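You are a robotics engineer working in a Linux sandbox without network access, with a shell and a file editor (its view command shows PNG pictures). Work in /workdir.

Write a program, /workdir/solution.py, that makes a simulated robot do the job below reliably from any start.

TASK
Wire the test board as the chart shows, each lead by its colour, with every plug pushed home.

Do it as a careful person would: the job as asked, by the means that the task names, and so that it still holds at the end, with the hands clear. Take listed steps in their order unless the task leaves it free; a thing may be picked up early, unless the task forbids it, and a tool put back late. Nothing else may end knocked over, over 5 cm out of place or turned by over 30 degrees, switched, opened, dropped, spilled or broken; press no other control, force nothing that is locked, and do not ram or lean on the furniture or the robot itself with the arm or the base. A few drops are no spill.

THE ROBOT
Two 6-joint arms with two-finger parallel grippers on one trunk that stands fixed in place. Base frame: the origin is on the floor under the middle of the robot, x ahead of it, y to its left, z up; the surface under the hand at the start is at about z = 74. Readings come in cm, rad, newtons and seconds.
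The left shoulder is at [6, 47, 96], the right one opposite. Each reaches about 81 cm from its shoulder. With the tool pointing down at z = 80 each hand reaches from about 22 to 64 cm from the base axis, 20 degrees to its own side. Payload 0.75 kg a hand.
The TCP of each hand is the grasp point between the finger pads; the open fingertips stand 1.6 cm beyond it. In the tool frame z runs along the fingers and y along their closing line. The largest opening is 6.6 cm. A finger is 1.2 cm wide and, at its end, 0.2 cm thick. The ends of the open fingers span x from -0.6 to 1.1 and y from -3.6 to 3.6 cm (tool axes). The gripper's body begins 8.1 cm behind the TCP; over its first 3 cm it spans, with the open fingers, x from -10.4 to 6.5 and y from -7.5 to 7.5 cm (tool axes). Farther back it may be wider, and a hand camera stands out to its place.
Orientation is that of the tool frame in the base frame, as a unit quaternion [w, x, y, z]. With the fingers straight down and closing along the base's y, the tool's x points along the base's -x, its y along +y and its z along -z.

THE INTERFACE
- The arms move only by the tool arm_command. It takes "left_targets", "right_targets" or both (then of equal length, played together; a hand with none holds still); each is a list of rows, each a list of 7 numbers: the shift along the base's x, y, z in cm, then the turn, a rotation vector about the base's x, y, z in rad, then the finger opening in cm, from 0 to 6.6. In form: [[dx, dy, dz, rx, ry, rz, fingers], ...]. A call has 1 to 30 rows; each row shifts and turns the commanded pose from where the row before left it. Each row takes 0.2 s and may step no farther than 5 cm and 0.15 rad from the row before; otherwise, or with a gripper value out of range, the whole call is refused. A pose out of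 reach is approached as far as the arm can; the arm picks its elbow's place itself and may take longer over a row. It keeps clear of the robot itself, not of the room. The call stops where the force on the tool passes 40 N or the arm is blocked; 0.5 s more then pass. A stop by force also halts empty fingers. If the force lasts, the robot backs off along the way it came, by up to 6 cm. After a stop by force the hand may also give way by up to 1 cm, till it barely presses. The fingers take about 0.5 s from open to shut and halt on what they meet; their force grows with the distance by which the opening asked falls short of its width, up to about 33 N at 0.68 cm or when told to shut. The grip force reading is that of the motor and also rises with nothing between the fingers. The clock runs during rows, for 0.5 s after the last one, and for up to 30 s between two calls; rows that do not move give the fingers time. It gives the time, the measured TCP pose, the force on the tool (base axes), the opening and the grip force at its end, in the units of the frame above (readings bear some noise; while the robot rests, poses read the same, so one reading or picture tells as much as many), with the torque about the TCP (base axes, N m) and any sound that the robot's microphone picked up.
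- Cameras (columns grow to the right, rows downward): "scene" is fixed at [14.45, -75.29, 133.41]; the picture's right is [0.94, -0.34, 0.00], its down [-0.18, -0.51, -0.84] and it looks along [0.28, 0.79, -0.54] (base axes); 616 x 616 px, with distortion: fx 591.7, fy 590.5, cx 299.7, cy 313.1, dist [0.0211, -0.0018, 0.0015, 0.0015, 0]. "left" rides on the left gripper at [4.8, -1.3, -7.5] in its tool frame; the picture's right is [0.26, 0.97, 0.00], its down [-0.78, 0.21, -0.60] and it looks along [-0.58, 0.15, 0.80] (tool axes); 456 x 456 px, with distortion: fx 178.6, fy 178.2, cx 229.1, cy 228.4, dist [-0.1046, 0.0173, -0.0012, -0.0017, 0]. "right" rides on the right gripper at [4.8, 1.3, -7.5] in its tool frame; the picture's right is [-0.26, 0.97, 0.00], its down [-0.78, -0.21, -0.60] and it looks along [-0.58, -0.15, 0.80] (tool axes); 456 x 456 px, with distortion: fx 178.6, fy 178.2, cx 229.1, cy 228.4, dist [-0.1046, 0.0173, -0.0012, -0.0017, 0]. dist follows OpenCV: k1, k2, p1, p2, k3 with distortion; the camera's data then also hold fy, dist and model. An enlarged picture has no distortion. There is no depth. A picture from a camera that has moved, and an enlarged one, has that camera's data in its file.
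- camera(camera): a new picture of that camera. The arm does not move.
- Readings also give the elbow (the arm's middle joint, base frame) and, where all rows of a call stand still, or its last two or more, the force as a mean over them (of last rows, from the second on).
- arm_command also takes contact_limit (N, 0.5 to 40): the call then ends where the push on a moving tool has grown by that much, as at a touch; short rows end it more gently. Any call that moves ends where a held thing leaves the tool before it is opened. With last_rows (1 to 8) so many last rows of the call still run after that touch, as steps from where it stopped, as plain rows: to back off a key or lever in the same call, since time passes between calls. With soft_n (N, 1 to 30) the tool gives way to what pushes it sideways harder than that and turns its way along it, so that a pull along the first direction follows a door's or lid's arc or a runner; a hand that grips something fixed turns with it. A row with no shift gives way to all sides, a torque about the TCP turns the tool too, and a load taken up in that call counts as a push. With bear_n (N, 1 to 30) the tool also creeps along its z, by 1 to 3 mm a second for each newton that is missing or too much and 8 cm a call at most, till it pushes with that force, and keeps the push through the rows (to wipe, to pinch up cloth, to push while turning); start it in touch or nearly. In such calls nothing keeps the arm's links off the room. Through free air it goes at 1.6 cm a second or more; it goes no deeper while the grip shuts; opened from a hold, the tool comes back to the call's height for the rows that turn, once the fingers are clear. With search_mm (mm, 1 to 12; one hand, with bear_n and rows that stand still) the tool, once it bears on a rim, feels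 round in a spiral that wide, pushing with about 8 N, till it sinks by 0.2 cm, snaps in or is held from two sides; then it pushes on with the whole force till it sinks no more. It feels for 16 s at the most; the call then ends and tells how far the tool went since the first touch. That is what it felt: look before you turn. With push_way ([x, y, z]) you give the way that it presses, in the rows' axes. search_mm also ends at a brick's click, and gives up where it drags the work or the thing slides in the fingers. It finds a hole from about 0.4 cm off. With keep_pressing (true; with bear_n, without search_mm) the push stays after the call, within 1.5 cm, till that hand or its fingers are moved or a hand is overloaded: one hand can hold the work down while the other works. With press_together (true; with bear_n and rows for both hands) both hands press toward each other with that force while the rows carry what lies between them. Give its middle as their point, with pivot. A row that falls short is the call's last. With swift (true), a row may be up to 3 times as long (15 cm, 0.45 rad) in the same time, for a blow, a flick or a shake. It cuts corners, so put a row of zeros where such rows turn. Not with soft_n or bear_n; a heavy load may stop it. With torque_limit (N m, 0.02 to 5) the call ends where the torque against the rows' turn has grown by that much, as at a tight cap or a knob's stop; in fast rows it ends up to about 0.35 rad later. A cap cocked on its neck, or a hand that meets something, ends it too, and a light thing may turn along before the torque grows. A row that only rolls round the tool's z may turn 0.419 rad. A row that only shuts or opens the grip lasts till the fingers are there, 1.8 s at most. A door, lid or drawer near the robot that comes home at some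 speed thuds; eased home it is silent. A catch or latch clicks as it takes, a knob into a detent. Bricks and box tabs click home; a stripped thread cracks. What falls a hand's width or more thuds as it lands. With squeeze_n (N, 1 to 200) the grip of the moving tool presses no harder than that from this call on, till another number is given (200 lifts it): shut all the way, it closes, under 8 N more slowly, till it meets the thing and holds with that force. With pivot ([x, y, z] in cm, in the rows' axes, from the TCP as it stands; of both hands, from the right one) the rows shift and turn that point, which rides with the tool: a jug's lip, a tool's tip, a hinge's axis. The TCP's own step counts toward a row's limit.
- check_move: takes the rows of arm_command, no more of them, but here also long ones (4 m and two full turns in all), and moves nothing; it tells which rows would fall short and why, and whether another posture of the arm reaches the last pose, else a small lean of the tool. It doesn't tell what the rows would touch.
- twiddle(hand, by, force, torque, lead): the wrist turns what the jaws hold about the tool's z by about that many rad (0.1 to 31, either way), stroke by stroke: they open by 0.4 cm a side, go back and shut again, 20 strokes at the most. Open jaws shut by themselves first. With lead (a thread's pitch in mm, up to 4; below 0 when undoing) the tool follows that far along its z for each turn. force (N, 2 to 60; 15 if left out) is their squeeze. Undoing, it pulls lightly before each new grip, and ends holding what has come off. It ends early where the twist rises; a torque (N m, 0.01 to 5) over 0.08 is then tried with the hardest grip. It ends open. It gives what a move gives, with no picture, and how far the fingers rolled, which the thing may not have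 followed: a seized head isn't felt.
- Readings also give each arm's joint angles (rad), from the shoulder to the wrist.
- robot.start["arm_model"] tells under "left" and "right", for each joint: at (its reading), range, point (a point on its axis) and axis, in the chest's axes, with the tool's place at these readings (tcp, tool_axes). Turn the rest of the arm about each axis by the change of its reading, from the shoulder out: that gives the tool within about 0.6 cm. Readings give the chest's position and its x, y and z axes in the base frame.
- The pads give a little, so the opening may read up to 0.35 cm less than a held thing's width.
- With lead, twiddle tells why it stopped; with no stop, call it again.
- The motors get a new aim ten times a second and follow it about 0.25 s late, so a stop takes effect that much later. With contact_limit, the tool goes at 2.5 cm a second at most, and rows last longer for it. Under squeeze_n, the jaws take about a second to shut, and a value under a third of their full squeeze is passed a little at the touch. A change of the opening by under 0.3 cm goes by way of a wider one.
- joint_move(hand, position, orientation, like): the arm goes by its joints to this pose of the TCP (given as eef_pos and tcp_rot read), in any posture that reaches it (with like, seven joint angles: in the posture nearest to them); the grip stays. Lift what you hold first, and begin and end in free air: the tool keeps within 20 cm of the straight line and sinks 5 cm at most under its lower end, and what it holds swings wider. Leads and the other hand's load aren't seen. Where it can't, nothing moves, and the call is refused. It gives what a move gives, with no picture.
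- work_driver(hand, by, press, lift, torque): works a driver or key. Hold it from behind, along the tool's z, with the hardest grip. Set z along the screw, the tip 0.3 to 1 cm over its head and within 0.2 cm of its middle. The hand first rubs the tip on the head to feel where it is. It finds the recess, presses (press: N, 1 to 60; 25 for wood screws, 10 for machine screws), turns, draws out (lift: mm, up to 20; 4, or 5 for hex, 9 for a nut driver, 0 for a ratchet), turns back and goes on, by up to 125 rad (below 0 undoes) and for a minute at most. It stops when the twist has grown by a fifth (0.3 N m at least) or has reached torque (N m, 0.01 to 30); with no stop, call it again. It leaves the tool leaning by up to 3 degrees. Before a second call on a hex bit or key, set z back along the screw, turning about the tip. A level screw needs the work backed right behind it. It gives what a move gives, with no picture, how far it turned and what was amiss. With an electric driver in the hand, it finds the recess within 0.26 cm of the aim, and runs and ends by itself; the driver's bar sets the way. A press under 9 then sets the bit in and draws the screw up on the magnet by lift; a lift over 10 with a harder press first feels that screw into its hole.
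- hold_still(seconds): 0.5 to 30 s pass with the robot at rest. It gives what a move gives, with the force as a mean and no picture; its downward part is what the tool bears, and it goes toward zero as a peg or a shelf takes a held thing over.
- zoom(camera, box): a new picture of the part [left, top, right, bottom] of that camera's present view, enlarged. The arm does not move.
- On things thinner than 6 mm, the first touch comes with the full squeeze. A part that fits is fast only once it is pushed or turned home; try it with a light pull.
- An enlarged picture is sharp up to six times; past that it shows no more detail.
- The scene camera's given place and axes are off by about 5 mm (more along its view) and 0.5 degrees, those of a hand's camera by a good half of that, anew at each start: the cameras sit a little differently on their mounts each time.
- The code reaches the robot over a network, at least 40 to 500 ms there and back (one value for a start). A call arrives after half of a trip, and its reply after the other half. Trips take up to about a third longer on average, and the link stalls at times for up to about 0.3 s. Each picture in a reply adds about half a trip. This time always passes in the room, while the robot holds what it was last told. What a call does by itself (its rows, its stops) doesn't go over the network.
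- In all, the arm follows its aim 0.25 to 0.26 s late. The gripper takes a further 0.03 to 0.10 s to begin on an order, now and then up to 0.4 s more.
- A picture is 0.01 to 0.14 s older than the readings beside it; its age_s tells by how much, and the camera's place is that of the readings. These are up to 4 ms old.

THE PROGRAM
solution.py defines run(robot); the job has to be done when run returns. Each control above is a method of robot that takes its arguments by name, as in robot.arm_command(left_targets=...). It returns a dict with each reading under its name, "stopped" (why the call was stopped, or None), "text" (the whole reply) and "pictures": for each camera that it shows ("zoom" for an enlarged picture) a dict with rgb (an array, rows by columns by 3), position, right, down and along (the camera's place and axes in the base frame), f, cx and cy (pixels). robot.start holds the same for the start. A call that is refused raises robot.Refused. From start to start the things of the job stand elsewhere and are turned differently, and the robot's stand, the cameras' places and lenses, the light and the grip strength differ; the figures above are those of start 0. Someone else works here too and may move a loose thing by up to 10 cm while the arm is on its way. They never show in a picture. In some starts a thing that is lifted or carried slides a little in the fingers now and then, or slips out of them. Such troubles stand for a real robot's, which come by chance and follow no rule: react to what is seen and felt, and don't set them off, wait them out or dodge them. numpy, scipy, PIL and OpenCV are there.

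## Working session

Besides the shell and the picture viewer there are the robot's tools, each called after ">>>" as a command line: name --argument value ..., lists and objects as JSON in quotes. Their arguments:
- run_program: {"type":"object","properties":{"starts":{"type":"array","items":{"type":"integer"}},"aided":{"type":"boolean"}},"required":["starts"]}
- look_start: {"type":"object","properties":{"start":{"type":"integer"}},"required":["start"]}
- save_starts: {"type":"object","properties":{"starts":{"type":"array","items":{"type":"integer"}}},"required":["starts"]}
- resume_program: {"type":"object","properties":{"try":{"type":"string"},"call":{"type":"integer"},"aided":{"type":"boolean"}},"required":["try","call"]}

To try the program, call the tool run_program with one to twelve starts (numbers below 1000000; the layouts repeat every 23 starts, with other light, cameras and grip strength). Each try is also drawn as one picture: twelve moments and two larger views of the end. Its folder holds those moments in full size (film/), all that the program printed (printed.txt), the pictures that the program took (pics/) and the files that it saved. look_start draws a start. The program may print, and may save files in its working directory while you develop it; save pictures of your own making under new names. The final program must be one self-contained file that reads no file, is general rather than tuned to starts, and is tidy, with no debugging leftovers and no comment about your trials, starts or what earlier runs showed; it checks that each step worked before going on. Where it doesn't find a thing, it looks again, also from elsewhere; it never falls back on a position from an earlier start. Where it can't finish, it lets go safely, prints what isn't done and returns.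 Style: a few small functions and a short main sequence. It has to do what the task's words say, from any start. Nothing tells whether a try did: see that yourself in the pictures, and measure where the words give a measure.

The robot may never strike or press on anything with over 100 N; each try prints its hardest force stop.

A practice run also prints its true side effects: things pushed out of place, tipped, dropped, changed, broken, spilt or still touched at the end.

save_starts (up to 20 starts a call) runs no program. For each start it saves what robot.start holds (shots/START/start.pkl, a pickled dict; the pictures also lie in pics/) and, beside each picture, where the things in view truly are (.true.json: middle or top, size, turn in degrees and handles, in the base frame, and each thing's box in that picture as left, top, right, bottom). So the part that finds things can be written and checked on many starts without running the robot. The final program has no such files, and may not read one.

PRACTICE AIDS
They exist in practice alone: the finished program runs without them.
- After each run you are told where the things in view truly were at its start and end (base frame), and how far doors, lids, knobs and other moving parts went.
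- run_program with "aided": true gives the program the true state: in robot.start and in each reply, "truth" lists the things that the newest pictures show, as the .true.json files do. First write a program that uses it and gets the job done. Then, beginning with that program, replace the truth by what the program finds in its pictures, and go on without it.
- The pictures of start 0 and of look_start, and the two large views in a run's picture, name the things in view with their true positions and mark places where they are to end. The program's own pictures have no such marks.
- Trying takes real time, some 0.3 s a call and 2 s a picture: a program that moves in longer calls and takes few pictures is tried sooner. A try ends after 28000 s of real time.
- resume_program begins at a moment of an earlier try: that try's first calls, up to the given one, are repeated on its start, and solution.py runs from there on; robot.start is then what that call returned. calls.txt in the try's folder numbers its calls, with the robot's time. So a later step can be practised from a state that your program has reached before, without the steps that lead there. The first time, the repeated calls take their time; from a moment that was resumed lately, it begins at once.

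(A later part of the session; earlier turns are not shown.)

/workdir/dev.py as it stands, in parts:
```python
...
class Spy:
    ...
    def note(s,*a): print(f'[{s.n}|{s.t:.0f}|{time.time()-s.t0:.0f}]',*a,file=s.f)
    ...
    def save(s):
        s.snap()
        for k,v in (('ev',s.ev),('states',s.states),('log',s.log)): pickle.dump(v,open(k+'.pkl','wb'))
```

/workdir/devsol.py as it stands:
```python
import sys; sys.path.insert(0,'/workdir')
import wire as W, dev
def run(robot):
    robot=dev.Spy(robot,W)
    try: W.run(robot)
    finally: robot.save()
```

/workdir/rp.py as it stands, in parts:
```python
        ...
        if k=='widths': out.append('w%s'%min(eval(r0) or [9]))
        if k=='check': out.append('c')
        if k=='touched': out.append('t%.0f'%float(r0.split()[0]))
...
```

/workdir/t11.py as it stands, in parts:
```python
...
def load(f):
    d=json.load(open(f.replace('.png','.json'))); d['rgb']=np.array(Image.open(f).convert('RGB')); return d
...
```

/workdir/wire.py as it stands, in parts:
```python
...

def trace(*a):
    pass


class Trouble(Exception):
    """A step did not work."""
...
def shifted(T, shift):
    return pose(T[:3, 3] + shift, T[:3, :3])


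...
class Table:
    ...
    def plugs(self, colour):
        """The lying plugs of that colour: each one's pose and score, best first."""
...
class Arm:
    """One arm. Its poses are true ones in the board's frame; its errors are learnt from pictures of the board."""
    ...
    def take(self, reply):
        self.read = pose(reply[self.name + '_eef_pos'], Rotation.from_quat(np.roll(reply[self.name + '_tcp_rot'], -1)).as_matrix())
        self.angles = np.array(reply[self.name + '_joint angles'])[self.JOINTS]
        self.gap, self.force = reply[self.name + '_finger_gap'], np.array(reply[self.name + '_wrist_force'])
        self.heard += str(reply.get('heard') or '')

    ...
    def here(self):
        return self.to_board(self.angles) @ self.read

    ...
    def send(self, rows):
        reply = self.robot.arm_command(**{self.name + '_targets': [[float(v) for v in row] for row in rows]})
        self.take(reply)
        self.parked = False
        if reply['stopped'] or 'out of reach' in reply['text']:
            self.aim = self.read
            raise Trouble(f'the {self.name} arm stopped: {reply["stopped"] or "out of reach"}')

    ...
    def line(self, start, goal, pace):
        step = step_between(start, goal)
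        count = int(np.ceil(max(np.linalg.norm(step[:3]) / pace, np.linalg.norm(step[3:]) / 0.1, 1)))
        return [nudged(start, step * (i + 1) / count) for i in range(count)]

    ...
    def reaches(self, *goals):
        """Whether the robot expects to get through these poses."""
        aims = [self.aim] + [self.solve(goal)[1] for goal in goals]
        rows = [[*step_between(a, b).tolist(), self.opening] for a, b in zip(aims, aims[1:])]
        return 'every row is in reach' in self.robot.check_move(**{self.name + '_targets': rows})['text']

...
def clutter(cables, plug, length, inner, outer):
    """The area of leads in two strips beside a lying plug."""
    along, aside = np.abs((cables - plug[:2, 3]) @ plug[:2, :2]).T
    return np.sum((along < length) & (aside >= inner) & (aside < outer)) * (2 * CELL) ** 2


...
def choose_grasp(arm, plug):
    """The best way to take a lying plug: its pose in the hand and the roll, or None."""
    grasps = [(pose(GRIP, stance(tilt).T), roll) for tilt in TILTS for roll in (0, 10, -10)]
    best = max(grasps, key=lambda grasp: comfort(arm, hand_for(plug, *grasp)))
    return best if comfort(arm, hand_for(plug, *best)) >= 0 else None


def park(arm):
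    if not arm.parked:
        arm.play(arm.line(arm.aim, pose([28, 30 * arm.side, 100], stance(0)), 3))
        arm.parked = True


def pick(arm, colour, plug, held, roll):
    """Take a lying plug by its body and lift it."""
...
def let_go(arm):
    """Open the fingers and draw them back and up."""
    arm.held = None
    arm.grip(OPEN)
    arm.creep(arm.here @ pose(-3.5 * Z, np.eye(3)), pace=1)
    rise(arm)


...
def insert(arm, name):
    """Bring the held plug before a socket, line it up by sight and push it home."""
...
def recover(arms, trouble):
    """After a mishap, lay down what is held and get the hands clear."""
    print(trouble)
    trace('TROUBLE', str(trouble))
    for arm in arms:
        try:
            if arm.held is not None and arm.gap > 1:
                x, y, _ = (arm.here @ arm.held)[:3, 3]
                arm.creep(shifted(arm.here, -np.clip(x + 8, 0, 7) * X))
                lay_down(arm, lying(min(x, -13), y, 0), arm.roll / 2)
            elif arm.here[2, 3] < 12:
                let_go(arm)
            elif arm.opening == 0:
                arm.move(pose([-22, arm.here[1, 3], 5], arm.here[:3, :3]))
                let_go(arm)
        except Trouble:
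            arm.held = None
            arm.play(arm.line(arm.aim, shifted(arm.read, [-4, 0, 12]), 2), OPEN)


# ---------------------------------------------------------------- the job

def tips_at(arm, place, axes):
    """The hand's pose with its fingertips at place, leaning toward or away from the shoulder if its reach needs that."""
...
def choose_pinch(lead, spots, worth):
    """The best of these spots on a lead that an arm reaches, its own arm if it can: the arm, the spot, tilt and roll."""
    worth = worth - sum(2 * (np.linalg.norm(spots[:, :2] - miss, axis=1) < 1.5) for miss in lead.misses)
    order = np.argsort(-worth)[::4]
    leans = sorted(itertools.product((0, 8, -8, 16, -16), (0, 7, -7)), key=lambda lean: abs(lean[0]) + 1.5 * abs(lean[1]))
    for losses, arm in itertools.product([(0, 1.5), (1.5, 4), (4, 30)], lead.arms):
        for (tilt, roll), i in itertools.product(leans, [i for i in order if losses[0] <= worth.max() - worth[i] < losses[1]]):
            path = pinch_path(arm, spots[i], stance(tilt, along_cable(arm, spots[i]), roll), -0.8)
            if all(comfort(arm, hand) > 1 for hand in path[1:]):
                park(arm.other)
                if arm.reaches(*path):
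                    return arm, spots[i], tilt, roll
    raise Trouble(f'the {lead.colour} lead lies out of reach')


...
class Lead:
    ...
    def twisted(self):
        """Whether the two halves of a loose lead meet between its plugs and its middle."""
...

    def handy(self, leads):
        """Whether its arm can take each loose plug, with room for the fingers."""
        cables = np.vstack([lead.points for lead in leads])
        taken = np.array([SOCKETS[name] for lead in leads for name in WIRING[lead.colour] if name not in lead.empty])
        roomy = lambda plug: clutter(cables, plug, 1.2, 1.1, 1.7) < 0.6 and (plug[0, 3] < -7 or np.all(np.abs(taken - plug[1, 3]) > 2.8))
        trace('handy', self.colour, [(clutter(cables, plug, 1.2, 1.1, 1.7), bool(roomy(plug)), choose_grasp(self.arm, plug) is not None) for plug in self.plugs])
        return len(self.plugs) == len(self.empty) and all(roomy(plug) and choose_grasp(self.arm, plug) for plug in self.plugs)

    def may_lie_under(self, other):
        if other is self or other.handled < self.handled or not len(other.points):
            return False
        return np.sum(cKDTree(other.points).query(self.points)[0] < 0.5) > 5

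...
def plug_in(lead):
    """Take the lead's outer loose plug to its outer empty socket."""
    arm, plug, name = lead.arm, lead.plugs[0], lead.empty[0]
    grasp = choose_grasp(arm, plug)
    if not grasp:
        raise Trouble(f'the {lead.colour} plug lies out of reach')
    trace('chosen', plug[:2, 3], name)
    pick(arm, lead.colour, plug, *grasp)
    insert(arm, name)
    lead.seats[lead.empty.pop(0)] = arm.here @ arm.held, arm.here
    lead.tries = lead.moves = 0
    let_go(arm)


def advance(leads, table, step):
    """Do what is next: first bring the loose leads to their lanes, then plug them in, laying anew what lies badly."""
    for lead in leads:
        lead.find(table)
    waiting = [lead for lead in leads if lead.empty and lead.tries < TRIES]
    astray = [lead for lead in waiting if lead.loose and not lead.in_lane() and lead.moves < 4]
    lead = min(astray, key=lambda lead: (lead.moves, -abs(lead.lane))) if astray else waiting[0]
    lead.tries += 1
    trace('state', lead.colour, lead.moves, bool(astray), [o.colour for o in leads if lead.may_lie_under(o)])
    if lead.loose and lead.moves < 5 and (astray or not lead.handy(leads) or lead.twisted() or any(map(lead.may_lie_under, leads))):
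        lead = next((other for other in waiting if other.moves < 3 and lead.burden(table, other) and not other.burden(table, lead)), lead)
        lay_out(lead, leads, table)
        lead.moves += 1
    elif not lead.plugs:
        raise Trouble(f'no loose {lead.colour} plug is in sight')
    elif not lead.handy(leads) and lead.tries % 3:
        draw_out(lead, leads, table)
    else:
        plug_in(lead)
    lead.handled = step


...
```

View /workdir/runs/024_start7/film.png

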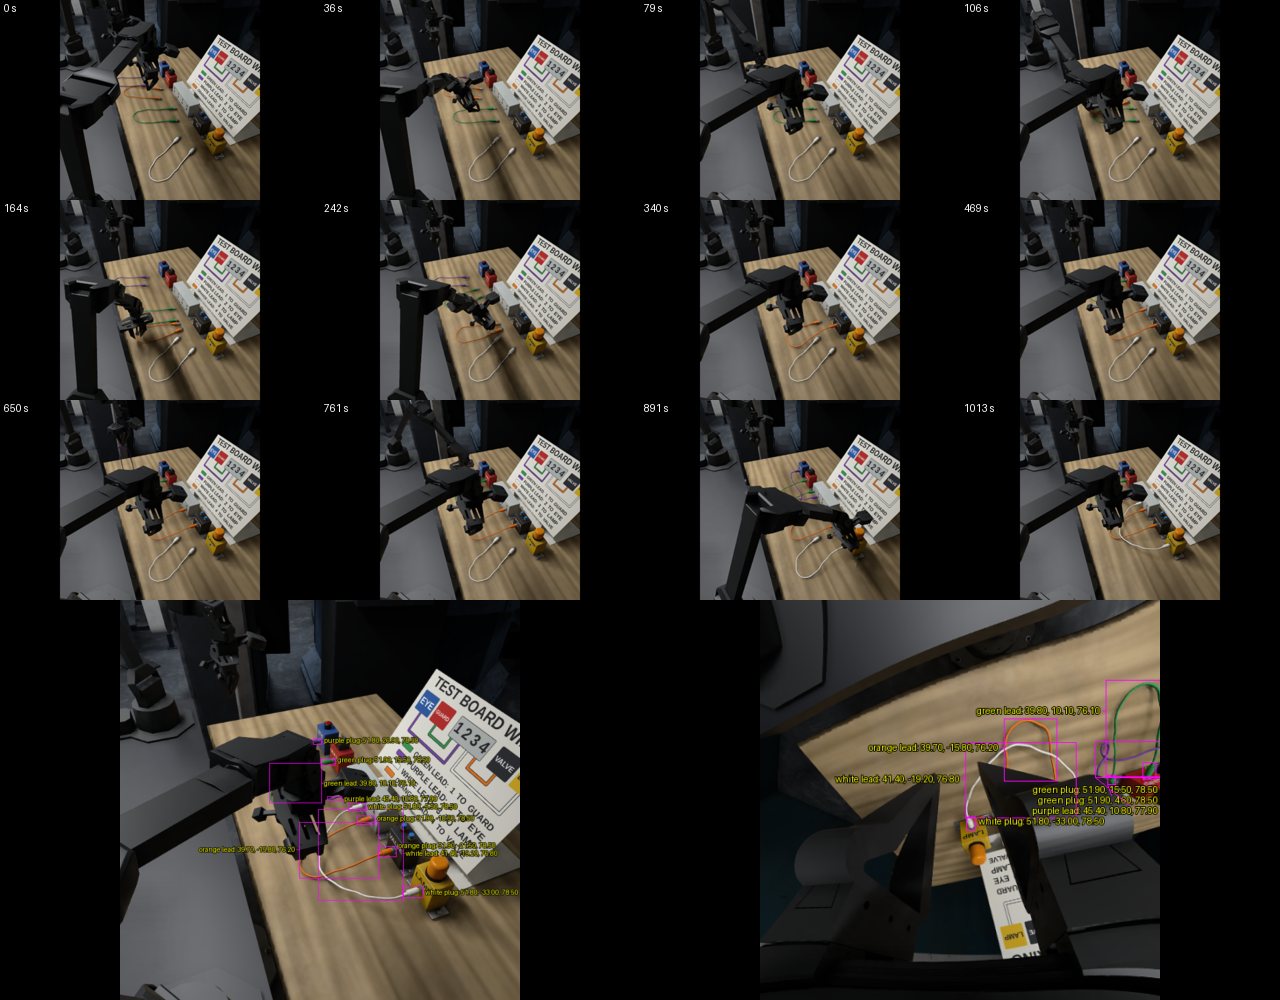

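```bash
cd /workdir; cp solution.py solution_v4.py; ls; ls runs/024_start7 runs/024_start7/pics | head -40; ls shots | head -60; ls pics | head -80
```

```text
__pycache__
build.py
cal14.pkl
cal3.pkl
cov.py
dev.py
devsol.py
geo.py
items.pkl
kin0.py
last.py
lay.py
lib0.py
mont.py
mv.py
off.py
oor.py
ov.py
pics
plug0.py
reach2.py
rp.py
runs
sh.py
shots
solution.py
solution_v4.py
start0
sv.py
t1.py
t10.py
t11.py
t12.py
t13.py
t14.py
t15.py
t16.py
t17.py
t18.py
t19.py
t2.py
t20.py
t21.py
t3.py
t4.py
t5.py
t6.py
t7.py
t8.py
t9.py
t_ortho.py
t_sock.py
tp.py
vis0.py
wire.py
wire_v0.py
wire_v1.py
wire_v2.py
wire_v3.py
wire_v4.py
runs/024_start7:
calls.txt
film
film.png
pics
printed.txt
solution.py

runs/024_start7/pics:
000_left.json
000_left.png
000_right.json
000_right.png
000_scene.json
000_scene.png
003_zoom.json
003_zoom.png
006_zoom.json
006_zoom.png
008_zoom.json
008_zoom.png
011_zoom.json
011_zoom.png
013_zoom.json
013_zoom.png
016_zoom.json
016_zoom.png
018_zoom.json
018_zoom.png
021_zoom.json
021_zoom.png
025_zoom.json
025_zoom.png
028_zoom.json
028_zoom.png
030_zoom.json
030_zoom.png
033_zoom.json
033_zoom.png
035_zoom.json
0
1
10
11
12
13
14
15
16
17
18
19
2
20
21
22
23
24
25
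26
27
28
29
3
30
31
32
33
34
35
36
37
38
39
4
5
6
7
8
9
a.png
b.png
lay.png
m.png
scenes0.png
scenes1.png
scenes2.png
scenes3.png
```

```bash
cd /workdir && python - <<'EOF'
from PIL import Image
import glob
ims=[Image.open(f'runs/024_start{s}/pics/003_zoom.png').resize((600,600)) for s in (2,7,9)]+[Image.open(f'runs/024_start{s}/pics/000_scene.png').resize((600,600)) for s in (2,7,9)]
M=Image.new('RGB',(1800,1200))
for i,im in enumerate(ims): M.paste(im,(i%3*600,i//3*600))
M.save('pics/a.png'); print(Image.open('runs/024_start2/pics/003_zoom.png').size)
EOF
grep -h -A12 '"wiring chart"' shots/0/pics/000_scene.true.json | head -40; python - <<'EOF'
import json,glob
for s in range(23):
    for f in sorted(glob.glob(f'/workdir/shots/{s}/pics/*.true.json')):
        d=json.load(open(f)); d=d if isinstance(d,list) else d.get('things',d)
        c=[t for t in d if 'chart' in t['name']]
        if c: print(s,c[0]); break
EOF
```

```text
(456, 456)
{"time_s": 0.0, "things": [{"name": "green lead", "centre": [31.2, -15.7, 74.3], "corners": [[41.7, -18.5, 74.7], [40.5, -10.0, 74.7], [23.4, -14.2, 74.2], [24.3, -19.1, 74.2]], "top_z": 74.7, "box": [201, 380, 338, 454]}, {"name": "green plug", "centre": [42.9, -9.6, 74.7], "size": [1.4, 1.4, 5.4], "yaw": -82.0, "tilt": 90, "foot_top_z": [74.0, 75.4], "box": [307, 369, 339, 384]}, {"name": "green plug", "centre": [44.2, -18.2, 74.7], "size": [1.4, 1.4, 5.4], "yaw": -82.0, "tilt": 90, "foot_top_z": [74.0, 75.4], "box": [336, 402, 370, 418]}, {"name": "purple lead", "centre": [34.6, 27.3, 74.3], "corners": [[45.4, 25.9, 74.7], [31.5, 33.5, 74.2], [26.9, 28.3, 74.2], [41.0, 18.5, 74.7]], "top_z": 74.7, "box": [174, 263, 268, 291]}, {"name": "purple plug", "centre": [47.6, 24.7, 74.7], "size": [1.4, 1.4, 5.4], "yaw": -120.0, "tilt": 90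, "foot_top_z": [74.0, 75.4], "box": [268, 266, 294, 275]}, {"name": "purple plug", "centre": [43.2, 17.2, 74.7], "size": [1.4, 1.4, 5.4], "yaw": -120.0, "tilt": 90, "foot_top_z": [74.0, 75.4], "box": [258, 287, 286, 296]}, {"name": "white lead", "centre": [28.6, -29.4, 74.3], "corners": [[39.1, -26.4, 74.7], [22.0, -25.6, 74.2], [20.8, -30.5, 74.2], [38.0, -34.9, 74.7]], "top_z": 74.7, "box": [203, 458, 363, 540]}, {"name": "white plug", "centre": [41.6, -26.7, 74.7], "size": [1.4, 1.4, 5.4], "yaw": -97.0, "tilt": 90, "foot_top_z": [74.0, 75.4], "box": [342, 448, 382, 464]}, {"name": "white plug", "centre": [40.5, -35.2, 74.7], "size": [1.4, 1.4, 5.4], "yaw": -97.0, "tilt": 90, "foot_top_z": [74.0, 75.4], "box": [362, 500, 407, 518]}, {"name": "orange lead", "centre": [27.2, -3.4, 74.3], "corners": [[38.0, -4.8, 74.7], [35.6, 3.5, 74.7], [20.5, -1.3, 74.2], [21.1, -8.2, 74.2]], "top_z": 74.7, "box": [163, 338, 282, 407]}, {"name": "orange plug", "centre": [38.0, 4.1, 74.7], "size": [1.4, 1.4, 5.4], "yaw": -74.0, "tilt": 90, "foot_top_z": [74.0, 75.4], "box": [252, 327, 281, 341]}, {"name": "orange plug", "centre": [40.4, -4.1, 74.7], "size": [1.4, 1.4, 5.4], "yaw": -74.0, "tilt": 90, "foot_top_z": [74.0, 75.4], "box": [281, 351, 310, 367]}, {"name": "wiring chart", "centre": [73.0, -11.4, 90.3], "size": [42.0, 19.3, 32.5], "yaw": -91.0, "tilt": 0, "foot_top_z": [74.0, 106.5], "box": [389, 115, 618, 450]}]}
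0 {'name': 'wiring chart', 'centre': [73.0, -11.4, 90.3], 'size': [42.0, 19.3, 32.5], 'yaw': -91.0, 'tilt': 0, 'foot_top_z': [74.0, 106.5], 'box': [45, 249, 201, 415]}
1 {'name': 'wiring chart', 'centre': [71.0, -1.9, 90.3], 'size': [42.0, 19.3, 32.5], 'yaw': -88.0, 'tilt': 0, 'foot_top_z': [74.0, 106.5], 'box': [53, 240, 225, 396]}
2 {'name': 'wiring chart', 'centre': [72.3, 3.0, 90.3], 'size': [42.0, 19.3, 32.5], 'yaw': -97.0, 'tilt': 0, 'foot_top_z': [74.0, 106.5], 'box': [-6, 240, 227, 443]}
3 {'name': 'wiring chart', 'centre': [71.3, -9.2, 90.3], 'size': [42.0, 19.3, 32.5], 'yaw': -88.0, 'tilt': 0, 'foot_top_z': [74.0, 106.5], 'box': [42, 238, 203, 393]}
5 {'name': 'wiring chart', 'centre': [75.2, -4.2, 90.3], 'size': [42.0, 19.3, 32.5], 'yaw': -92.0, 'tilt': 0, 'foot_top_z': [74.0, 106.5], 'box': [39, 238, 220, 399]}
7 {'name': 'wiring chart', 'centre': [72.6, -13.0, 90.3], 'size': [42.0, 19.3, 32.5], 'yaw': -88.0, 'tilt': 0, 'foot_top_z': [74.0, 106.5], 'box': [34, 247, 194, 390]}
8 {'name': 'wiring chart', 'centre': [71.8, 0.2, 90.3], 'size': [42.0, 19.3, 32.5], 'yaw': -94.0, 'tilt': 0, 'foot_top_z': [74.0, 106.5], 'box': [20, 246, 231, 419]}
10 {'name': 'wiring chart', 'centre': [74.7, -3.3, 90.3], 'size': [42.0, 19.3, 32.5], 'yaw': -86.0, 'tilt': 0, 'foot_top_z': [74.0, 106.5], 'box': [34, 247, 230, 418]}
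13 {'name': 'wiring chart', 'centre': [74.1, 8.6, 90.3], 'size': [42.0, 19.3, 32.5], 'yaw': -88.0, 'tilt': 0, 'foot_top_z': [74.0, 106.5], 'box': [30, 260, 276, 437]}
14 {'name': 'wiring chart', 'centre': [72.4, -13.2, 90.3], 'size': [42.0, 19.3, 32.5], 'yaw': -95.0, 'tilt': 0, 'foot_top_z': [74.0, 106.5], 'box': [36, 243, 179, 406]}
15 {'name': 'wiring chart', 'centre': [71.6, 0.0, 90.3], 'size': [42.0, 19.3, 32.5], 'yaw': -94.0, 'tilt': 0, 'foot_top_z': [74.0, 106.5], 'box': [15, 234, 224, 398]}
17 {'name': 'wiring chart', 'centre': [74.3, -14.8, 90.3], 'size': [42.0, 19.3, 32.5], 'yaw': -91.0, 'tilt': 0, 'foot_top_z': [74.0, 106.5], 'box': [40, 248, 182, 420]}
21 {'name': 'wiring chart', 'centre': [71.3, -6.7, 90.3], 'size': [42.0, 19.3, 32.5], 'yaw': -93.0, 'tilt': 0, 'foot_top_z': [74.0, 106.5], 'box': [58, 233, 233, 383]}
```

View /workdir/pics/a.png

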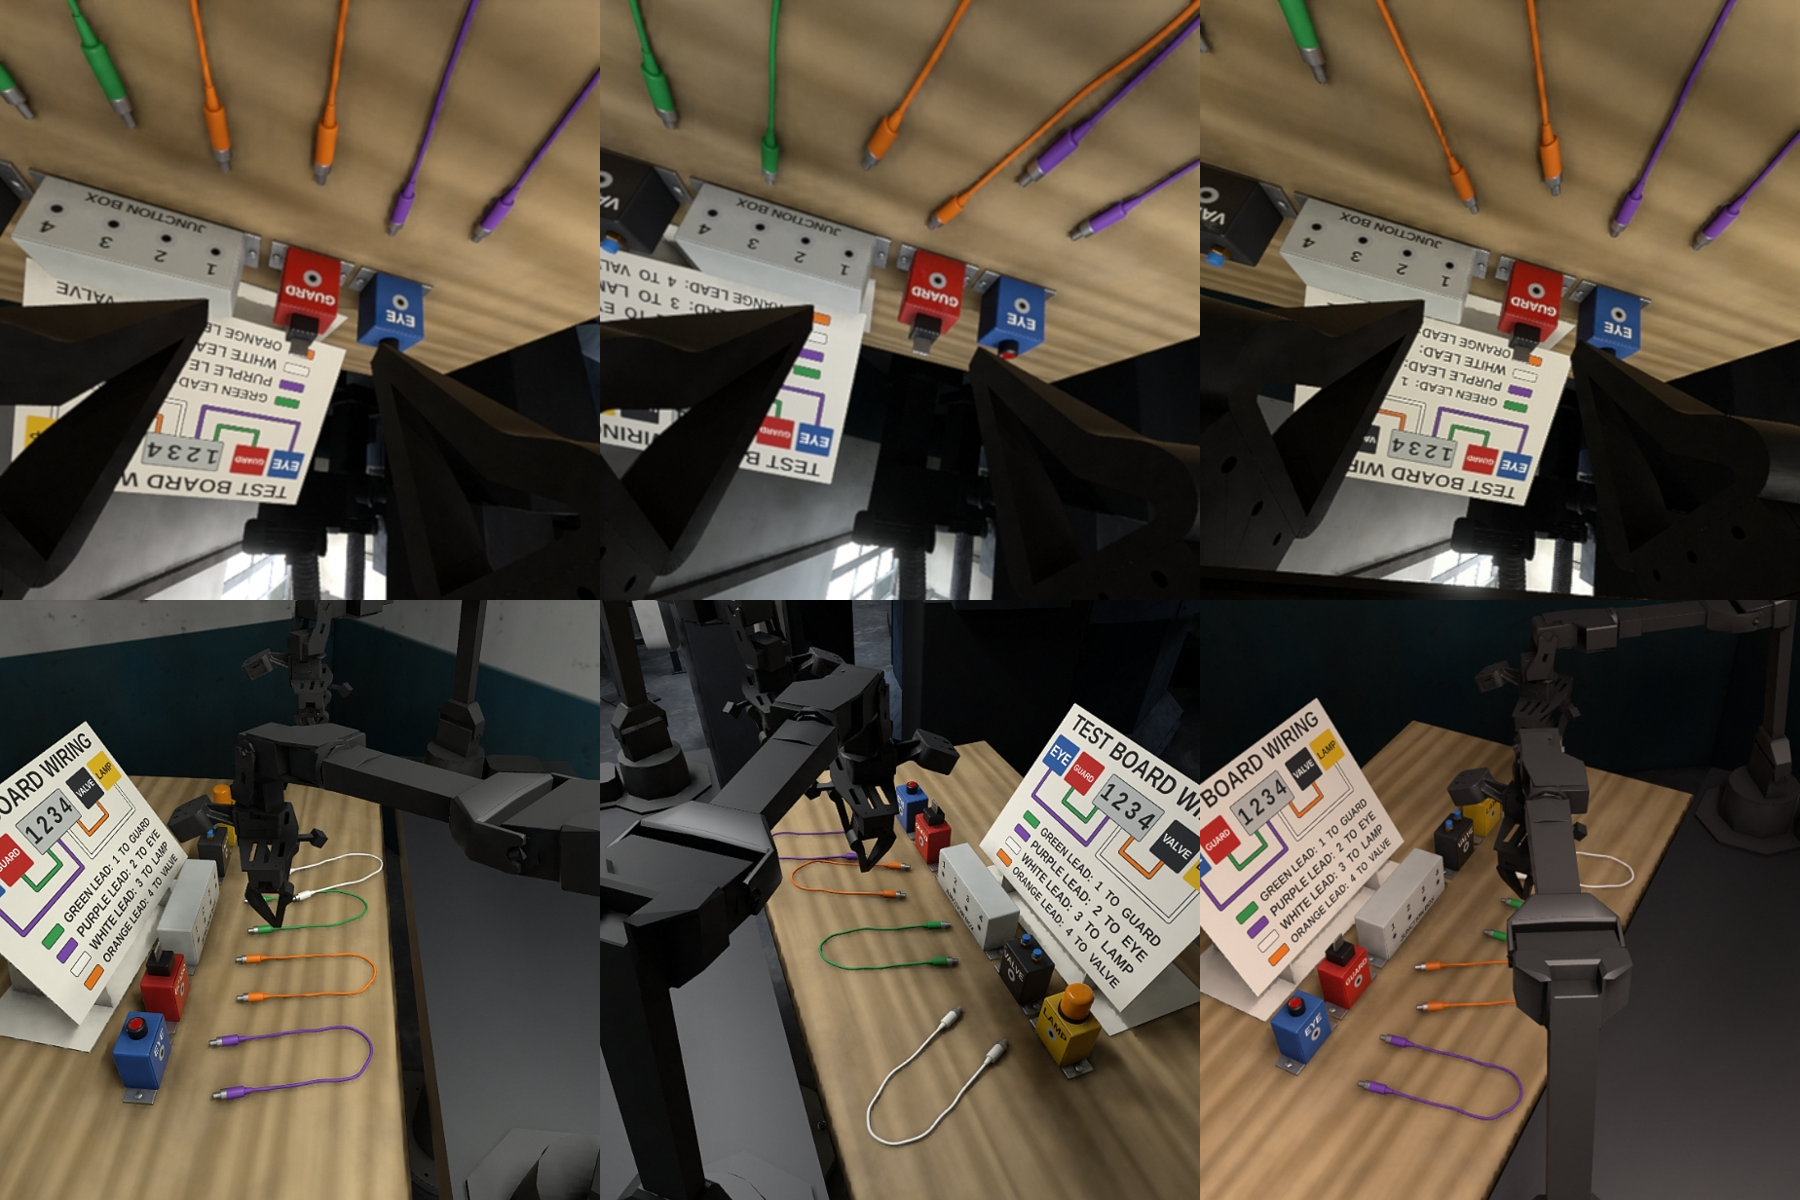

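```bash
cd /workdir && cat mv.py; cat off.py; head -12 runs/024_start2/calls.txt | cut -c1-220; grep -n -i "reach" runs/024_start{2,8,9}/calls.txt | cut -c1-260 | head -20; cat runs/024_start2/pics/003_zoom.json
```

```text
import sys,re,pickle,glob,numpy as np,cv2
from ov import *
from wire import *
run=sys.argv[1]; V=views(run); d=glob.glob(f'runs/{run}*')[0]; T=open(d+'/notes.txt').read()
st=[(int(m.group(1)),m.group(2)) for m in re.finditer(r'\[(\d+)\|\d+\|\d+\] state (\w+)',T)]
if len(sys.argv)>2: a,b=map(int,sys.argv[2].split(':')); st=[s for s in st if a<=s[0]<=b]
ims=[]; P=np.dstack(np.mgrid[-38:3:.2,-46:46:.2])
for n,c in st[:20]:
    vs=[V[m] for m in sorted(m for m in V if m<=n)[-2:]]; vs.sort(key=lambda v:v.T[1,3])
    I=[cv2.remap(v.rgb,v.project(np.dstack([P,P[...,0]*0+.6])).astype(np.float32),None,1) for v in vs]
    im=np.where(P[...,1:]<0,*I); im=np.ascontiguousarray(np.clip(255*(im/255.)**0.8,0,255).astype(np.uint8)[::-1,::-1]); cv2.putText(im,f'{n} {c}',(3,200),0,0.5,(255,255,0),1); im[:,-1]=255; ims.append(im)
sheet(ims,4)
# offline: replay the decisions on saved surveys
import sys,re,glob,time,numpy as np,wire as W
from ov import *
from wire import *
np.set_printoptions(precision=1,suppress=True,linewidth=200)
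run=sys.argv[1]; V=views(run); d=glob.glob(f'runs/{run}*')[0]
class R:
    def check_move(s,**k): return {'text':'every row is in reach'}
W.park=lambda a:None
for n in map(int,sys.argv[2].split(',')):
    vs=[V[m] for m in sorted(m for m in V if m<=n)[-2:]]; vs.sort(key=lambda v:-v.T[1,3]); arms=tuple(v.arm for v in vs); arms[0].other,arms[1].other=arms[::-1]
    for a in arms: a.robot=R()
    t0=time.time(); t=Table(vs,(-37,-48),(-1,48),0.6); leads=[Lead(c,arms) for c in WIRING]
    for l in leads: l.find(t)
    print(n,'%.1fs'%(time.time()-t0))
    for l in leads:
        if len(l.plugs)==2:
            t0=time.time(); sp=t.stretches(l.colour); c=choose_pinch(l,sp,l.from_ends(sp))
            print('  ',l.colour,'twisted',l.twisted(),'handy',l.handy(leads),'under',[o.colour for o in leads if l.may_lie_under(o)],c[0].name,*c[1:],'loss %.1f'%(l.from_ends(sp).max()-l.from_ends(c[1][None])[0]),'%.1fs'%(time.time()-t0))
1 1.8 s arm_command
2 4.1 s arm_command
3 4.5 s zoom
4 7.5 s arm_command
5 7.9 s zoom
6 9.8 s arm_command
7 10.2 s zoom
8 12.5 s arm_command
9 12.8 s zoom
10 15.1 s arm_command
11 15.5 s zoom
12 17.6 s arm_command
{"position": [28.63, 9.72, 99.02], "right": [-0.2014, 0.9683, -0.1478], "down": [0.2598, 0.1984, 0.945], "along": [0.9445, 0.1519, -0.2916], "f": 191.7, "cx": 227.0, "cy": 288.4, "age_s": 0.05}
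```

```bash
cd /workdir && python - <<'EOF'
s=open('wire.py').read()
def rep(a,b):
    global s
    assert s.count(a)==1,(s.count(a),a)
    s=s.replace(a,b)
head_end=s.index('def trace')
s='''"""Wire the test board as its chart shows.

Each arm first learns its own errors from pictures of the board. The leads are then laid out before their sockets,
and each plug is taken by its body, lined up by sight and pushed in until it snaps. A last look checks every plug.
Lengths are in cm. The board's frame has its origin on the table under the middle of the sockets' faces.
"""
import contextlib
import copy
import itertools

import cv2
import numpy as np
from scipy.ndimage import map_coordinates
from scipy.optimize import least_squares
from scipy.spatial import cKDTree
from scipy.spatial.transform import Rotation

X, Y, Z = np.eye(3)

# The chart, with the short leads first and each lead's outer socket first; the lane where each lead is laid out.
WIRING = {'orange': ('VALVE', '4'), 'green': ('GUARD', '1'), 'purple': ('EYE', '2'), 'white': ('LAMP', '3')}
LANES = {'purple': 27, 'white': -27, 'orange': -11, 'green': 11}
TRIES = 12  # for each plug

# The board: its sockets along y, and each face's middle, half width, lower edge and how far its sides stand back.
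SOCKETS = {'EYE': 30, 'GUARD': 18.5, '1': 7.5, '2': 2.5, '3': -2.5, '4': -7.5, 'VALVE': -18.5, 'LAMP': -30}
SOCKET_Z, HOLE_R, RING_R = 4.55, 0.48, 1.04
FACES = [(y, 3.47, 0.47, 0.27) for y in (30, 18.5, -18.5, -30)] + [(0, 9.73, 0.98, 0)]

# A plug along its axis: its rims (place, radius, rounding, angles in sight) and flanks (two ends, points).
PLUG_R, TIP, TRAVEL = 0.745, 2.7, 1.1
RIMS = [(-1.17, 0.745, 0.176, np.arange(90, 140, 3.5)), (1.025, 0.741, 0, np.arange(2.5, 76, 5)),
        (1.842, 0.741, 0, np.arange(35, 81, 5)), (2.712, 0.455, 0.31, np.arange(4, 81, 8))]
FLANKS = [((-2.236, 0.324), (-1.728, 0.411), 10), ((-0.963, 0.745), (0.911, 0.745), 16)]

# The hand: its openings, and in its own frame a held plug's place, its fingertips and its body's corners.
WIDE_OPEN, OPEN, PINCH = 6.6, 2.8, 2.4
GRIP, FINGER = np.array([0.1, 0, 1.25]), 1.6
BODY = np.array([[x, side * y, -8.1] for x, y in [(-10.4, 3), (-4, 7.5), (6.5, 7.5)] for side in (-1, 1)])
TILTS, CARRY = (30, 24), 7.5  # the fingers' lean on a plug and the height at which it is carried

# Where the left hand looks at the board and at the table from (place, tilt, heading, roll); the right one mirrors that.
TOUR = [(-17, 8, 15, 35, 0, 0), (-14, 16, 17, 30, -15, 0), (-13, 6, 14, 30, 10, -15), (-12, 20, 18, 20, -10, 0),
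        (-6, 28, 15, 15, 0, 0), (-6, 15, 14, 15, 15, 0), (-8, 6, 13, 18, 0, -25)]
SURVEYS = [(-25, 19, 35, 12, 5), (-25, 15, 33, 12, 5), (-25, 23, 35, 12, 5)]
WIDE, HIGH, NEAR, CLOSE = [48, 0, 408, 360], [98, 0, 358, 260], [108, 20, 348, 260], [168, 140, 288, 260]  # zoom boxes
TINTS = {'green': (-1.0, -0.28), 'purple': (0.3, 1.0), 'orange': (0.43, -0.8), 'white': (-0.14, 0.25)}  # log R/G, B/G
CELL = 0.125  # of the map of the table
GLARE = 0.2  # pixels by which a light surface spreads over a dark one


'''+s[head_end:]
rep("""# ---------------------------------------------------------------- the job

def tips_at""","""# ---------------------------------------------------------------- handling cables

def tips_at""")
rep("""        reply = self.robot.arm_command(**{self.name + '_targets': [[float(v) for v in row] for row in rows]})
        self.take(reply)
""","""        try:
            reply = self.robot.arm_command(**{self.name + '_targets': [[float(v) for v in row] for row in rows]})
        except self.robot.Refused as refusal:
            raise Trouble(f'the {self.name} arm refused a move: {refusal}')
        self.take(reply)
""")
rep("""            arm.held = None
            arm.play(arm.line(arm.aim, shifted(arm.read, [-4, 0, 12]), 2), OPEN)
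""","""            arm.held = None
            with contextlib.suppress(Trouble):
                arm.play(arm.line(arm.aim, shifted(arm.read, [-4, 0, 12]), 2), OPEN)
""")
rep("""                if arm.reaches(*path):
""","""                if arm.reaches(*path, shifted(path[-1], [-0.5, 0, -0.8])):
""")
a=s.index("    def handy(self, leads):"); b=s.index("    def may_lie_under")
s=s[:a]+'''    def handy(self, leads, count):
        """Whether its arm can take that many of its loose plugs, with room for the fingers."""
        cables = np.vstack([lead.points for lead in leads])
        taken = np.array([SOCKETS[name] for lead in leads for name in WIRING[lead.colour] if name not in lead.empty])
        roomy = lambda plug: clutter(cables, plug, 1.2, 1.1, 1.7) < 0.6 and (plug[0, 3] < -7 or np.all(np.abs(taken - plug[1, 3]) > 2.8))
        trace('handy', self.colour, [(clutter(cables, plug, 1.2, 1.1, 1.7), bool(roomy(plug)), choose_grasp(self.arm, plug) is not None) for plug in self.plugs])
        return len(self.plugs) == len(self.empty) and all(roomy(plug) and choose_grasp(self.arm, plug) for plug in self.plugs[:count])

    def lies_well(self, leads):
        """Whether a loose lead can be plugged in as it lies; less is asked of one that has been laid several times."""
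        return self.handy(leads, 2 if self.moves < 3 else 1) and not self.twisted() and not any(map(self.may_lie_under, leads))

'''+s[b:]
rep("""    if lead.loose and lead.moves < 5 and (astray or not lead.handy(leads) or lead.twisted() or any(map(lead.may_lie_under, leads))):""",
"""    if lead.loose and (astray or not lead.plugs or lead.moves < 6 and not lead.lies_well(leads)):""")
rep("""    elif not lead.handy(leads) and lead.tries % 3:
""","""    elif not choose_grasp(lead.arm, lead.plugs[0]) or lead.tries % 3 and not lead.handy(leads, 1):
""")
rep("""    grasp = choose_grasp(arm, plug)
    if not grasp:
        raise Trouble(f'the {lead.colour} plug lies out of reach')
    trace('chosen', plug[:2, 3], name)
    pick(arm, lead.colour, plug, *grasp)
""","""    trace('chosen', plug[:2, 3], name)
    pick(arm, lead.colour, plug, *choose_grasp(arm, plug))
""")
rep("""    for arm in arms:
        park(arm)
    missing""","""    for arm in arms:
        with contextlib.suppress(Trouble):
            park(arm)
    missing""")
open('wire.py','w').write(s)

d=open('dev.py').read()
d+='''

def inject(spy,W,plugs=4,cables=1,p=0.05,q=0.04):
    """Practice only: drop what is held at random moments."""
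    rng=np.random.default_rng(int(abs(sum(spy.start['left_eef_pos'])+sum(spy.start['right_eef_pos']))*1000)+int(spy.start['pictures']['scene']['rgb'].sum()))
    play=W.Arm.play; left={'plug':plugs,'cable':cables}
    def new(a,aims,opening=None):
        play(a,aims,opening)
        kind='plug' if a.held is not None else 'cable' if a.opening==0 and 0.1<a.gap<0.5 else None
        if kind and left[kind] and 'snap' not in (a.heard if kind=='plug' and (a.here@a.held)[0,3]>-2.2 else '') and rng.random()<(p if kind=='plug' else q):
            left[kind]-=1; spy.note('DROP',kind,np.round((a.here@a.held if kind=='plug' else a.here)[:3,3],1))
            a.send([[0]*6+[g] for g in (2.2,2.2,2.2,2.2,2.2,0,0,0)])
            play(a,[])
    W.Arm.play=new
'''
open('dev.py','w').write(d)
open('faultsol.py','w').write('''import sys; sys.path.insert(0,'/workdir')
import wire as W, dev
def run(robot):
    robot=dev.Spy(robot,W); dev.inject(robot,W)
    try: W.run(robot)
    finally: robot.save()
''')
r=open('rp.py').read().replace("        if k=='check':","        if k=='DROP': out.append(f'DROP@{n} '+sq(r0))\n        if k=='check':")
open('rp.py','w').write(r)
EOF
cp faultsol.py solution.py; python -c "import wire"
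```

```text
(no output)
```

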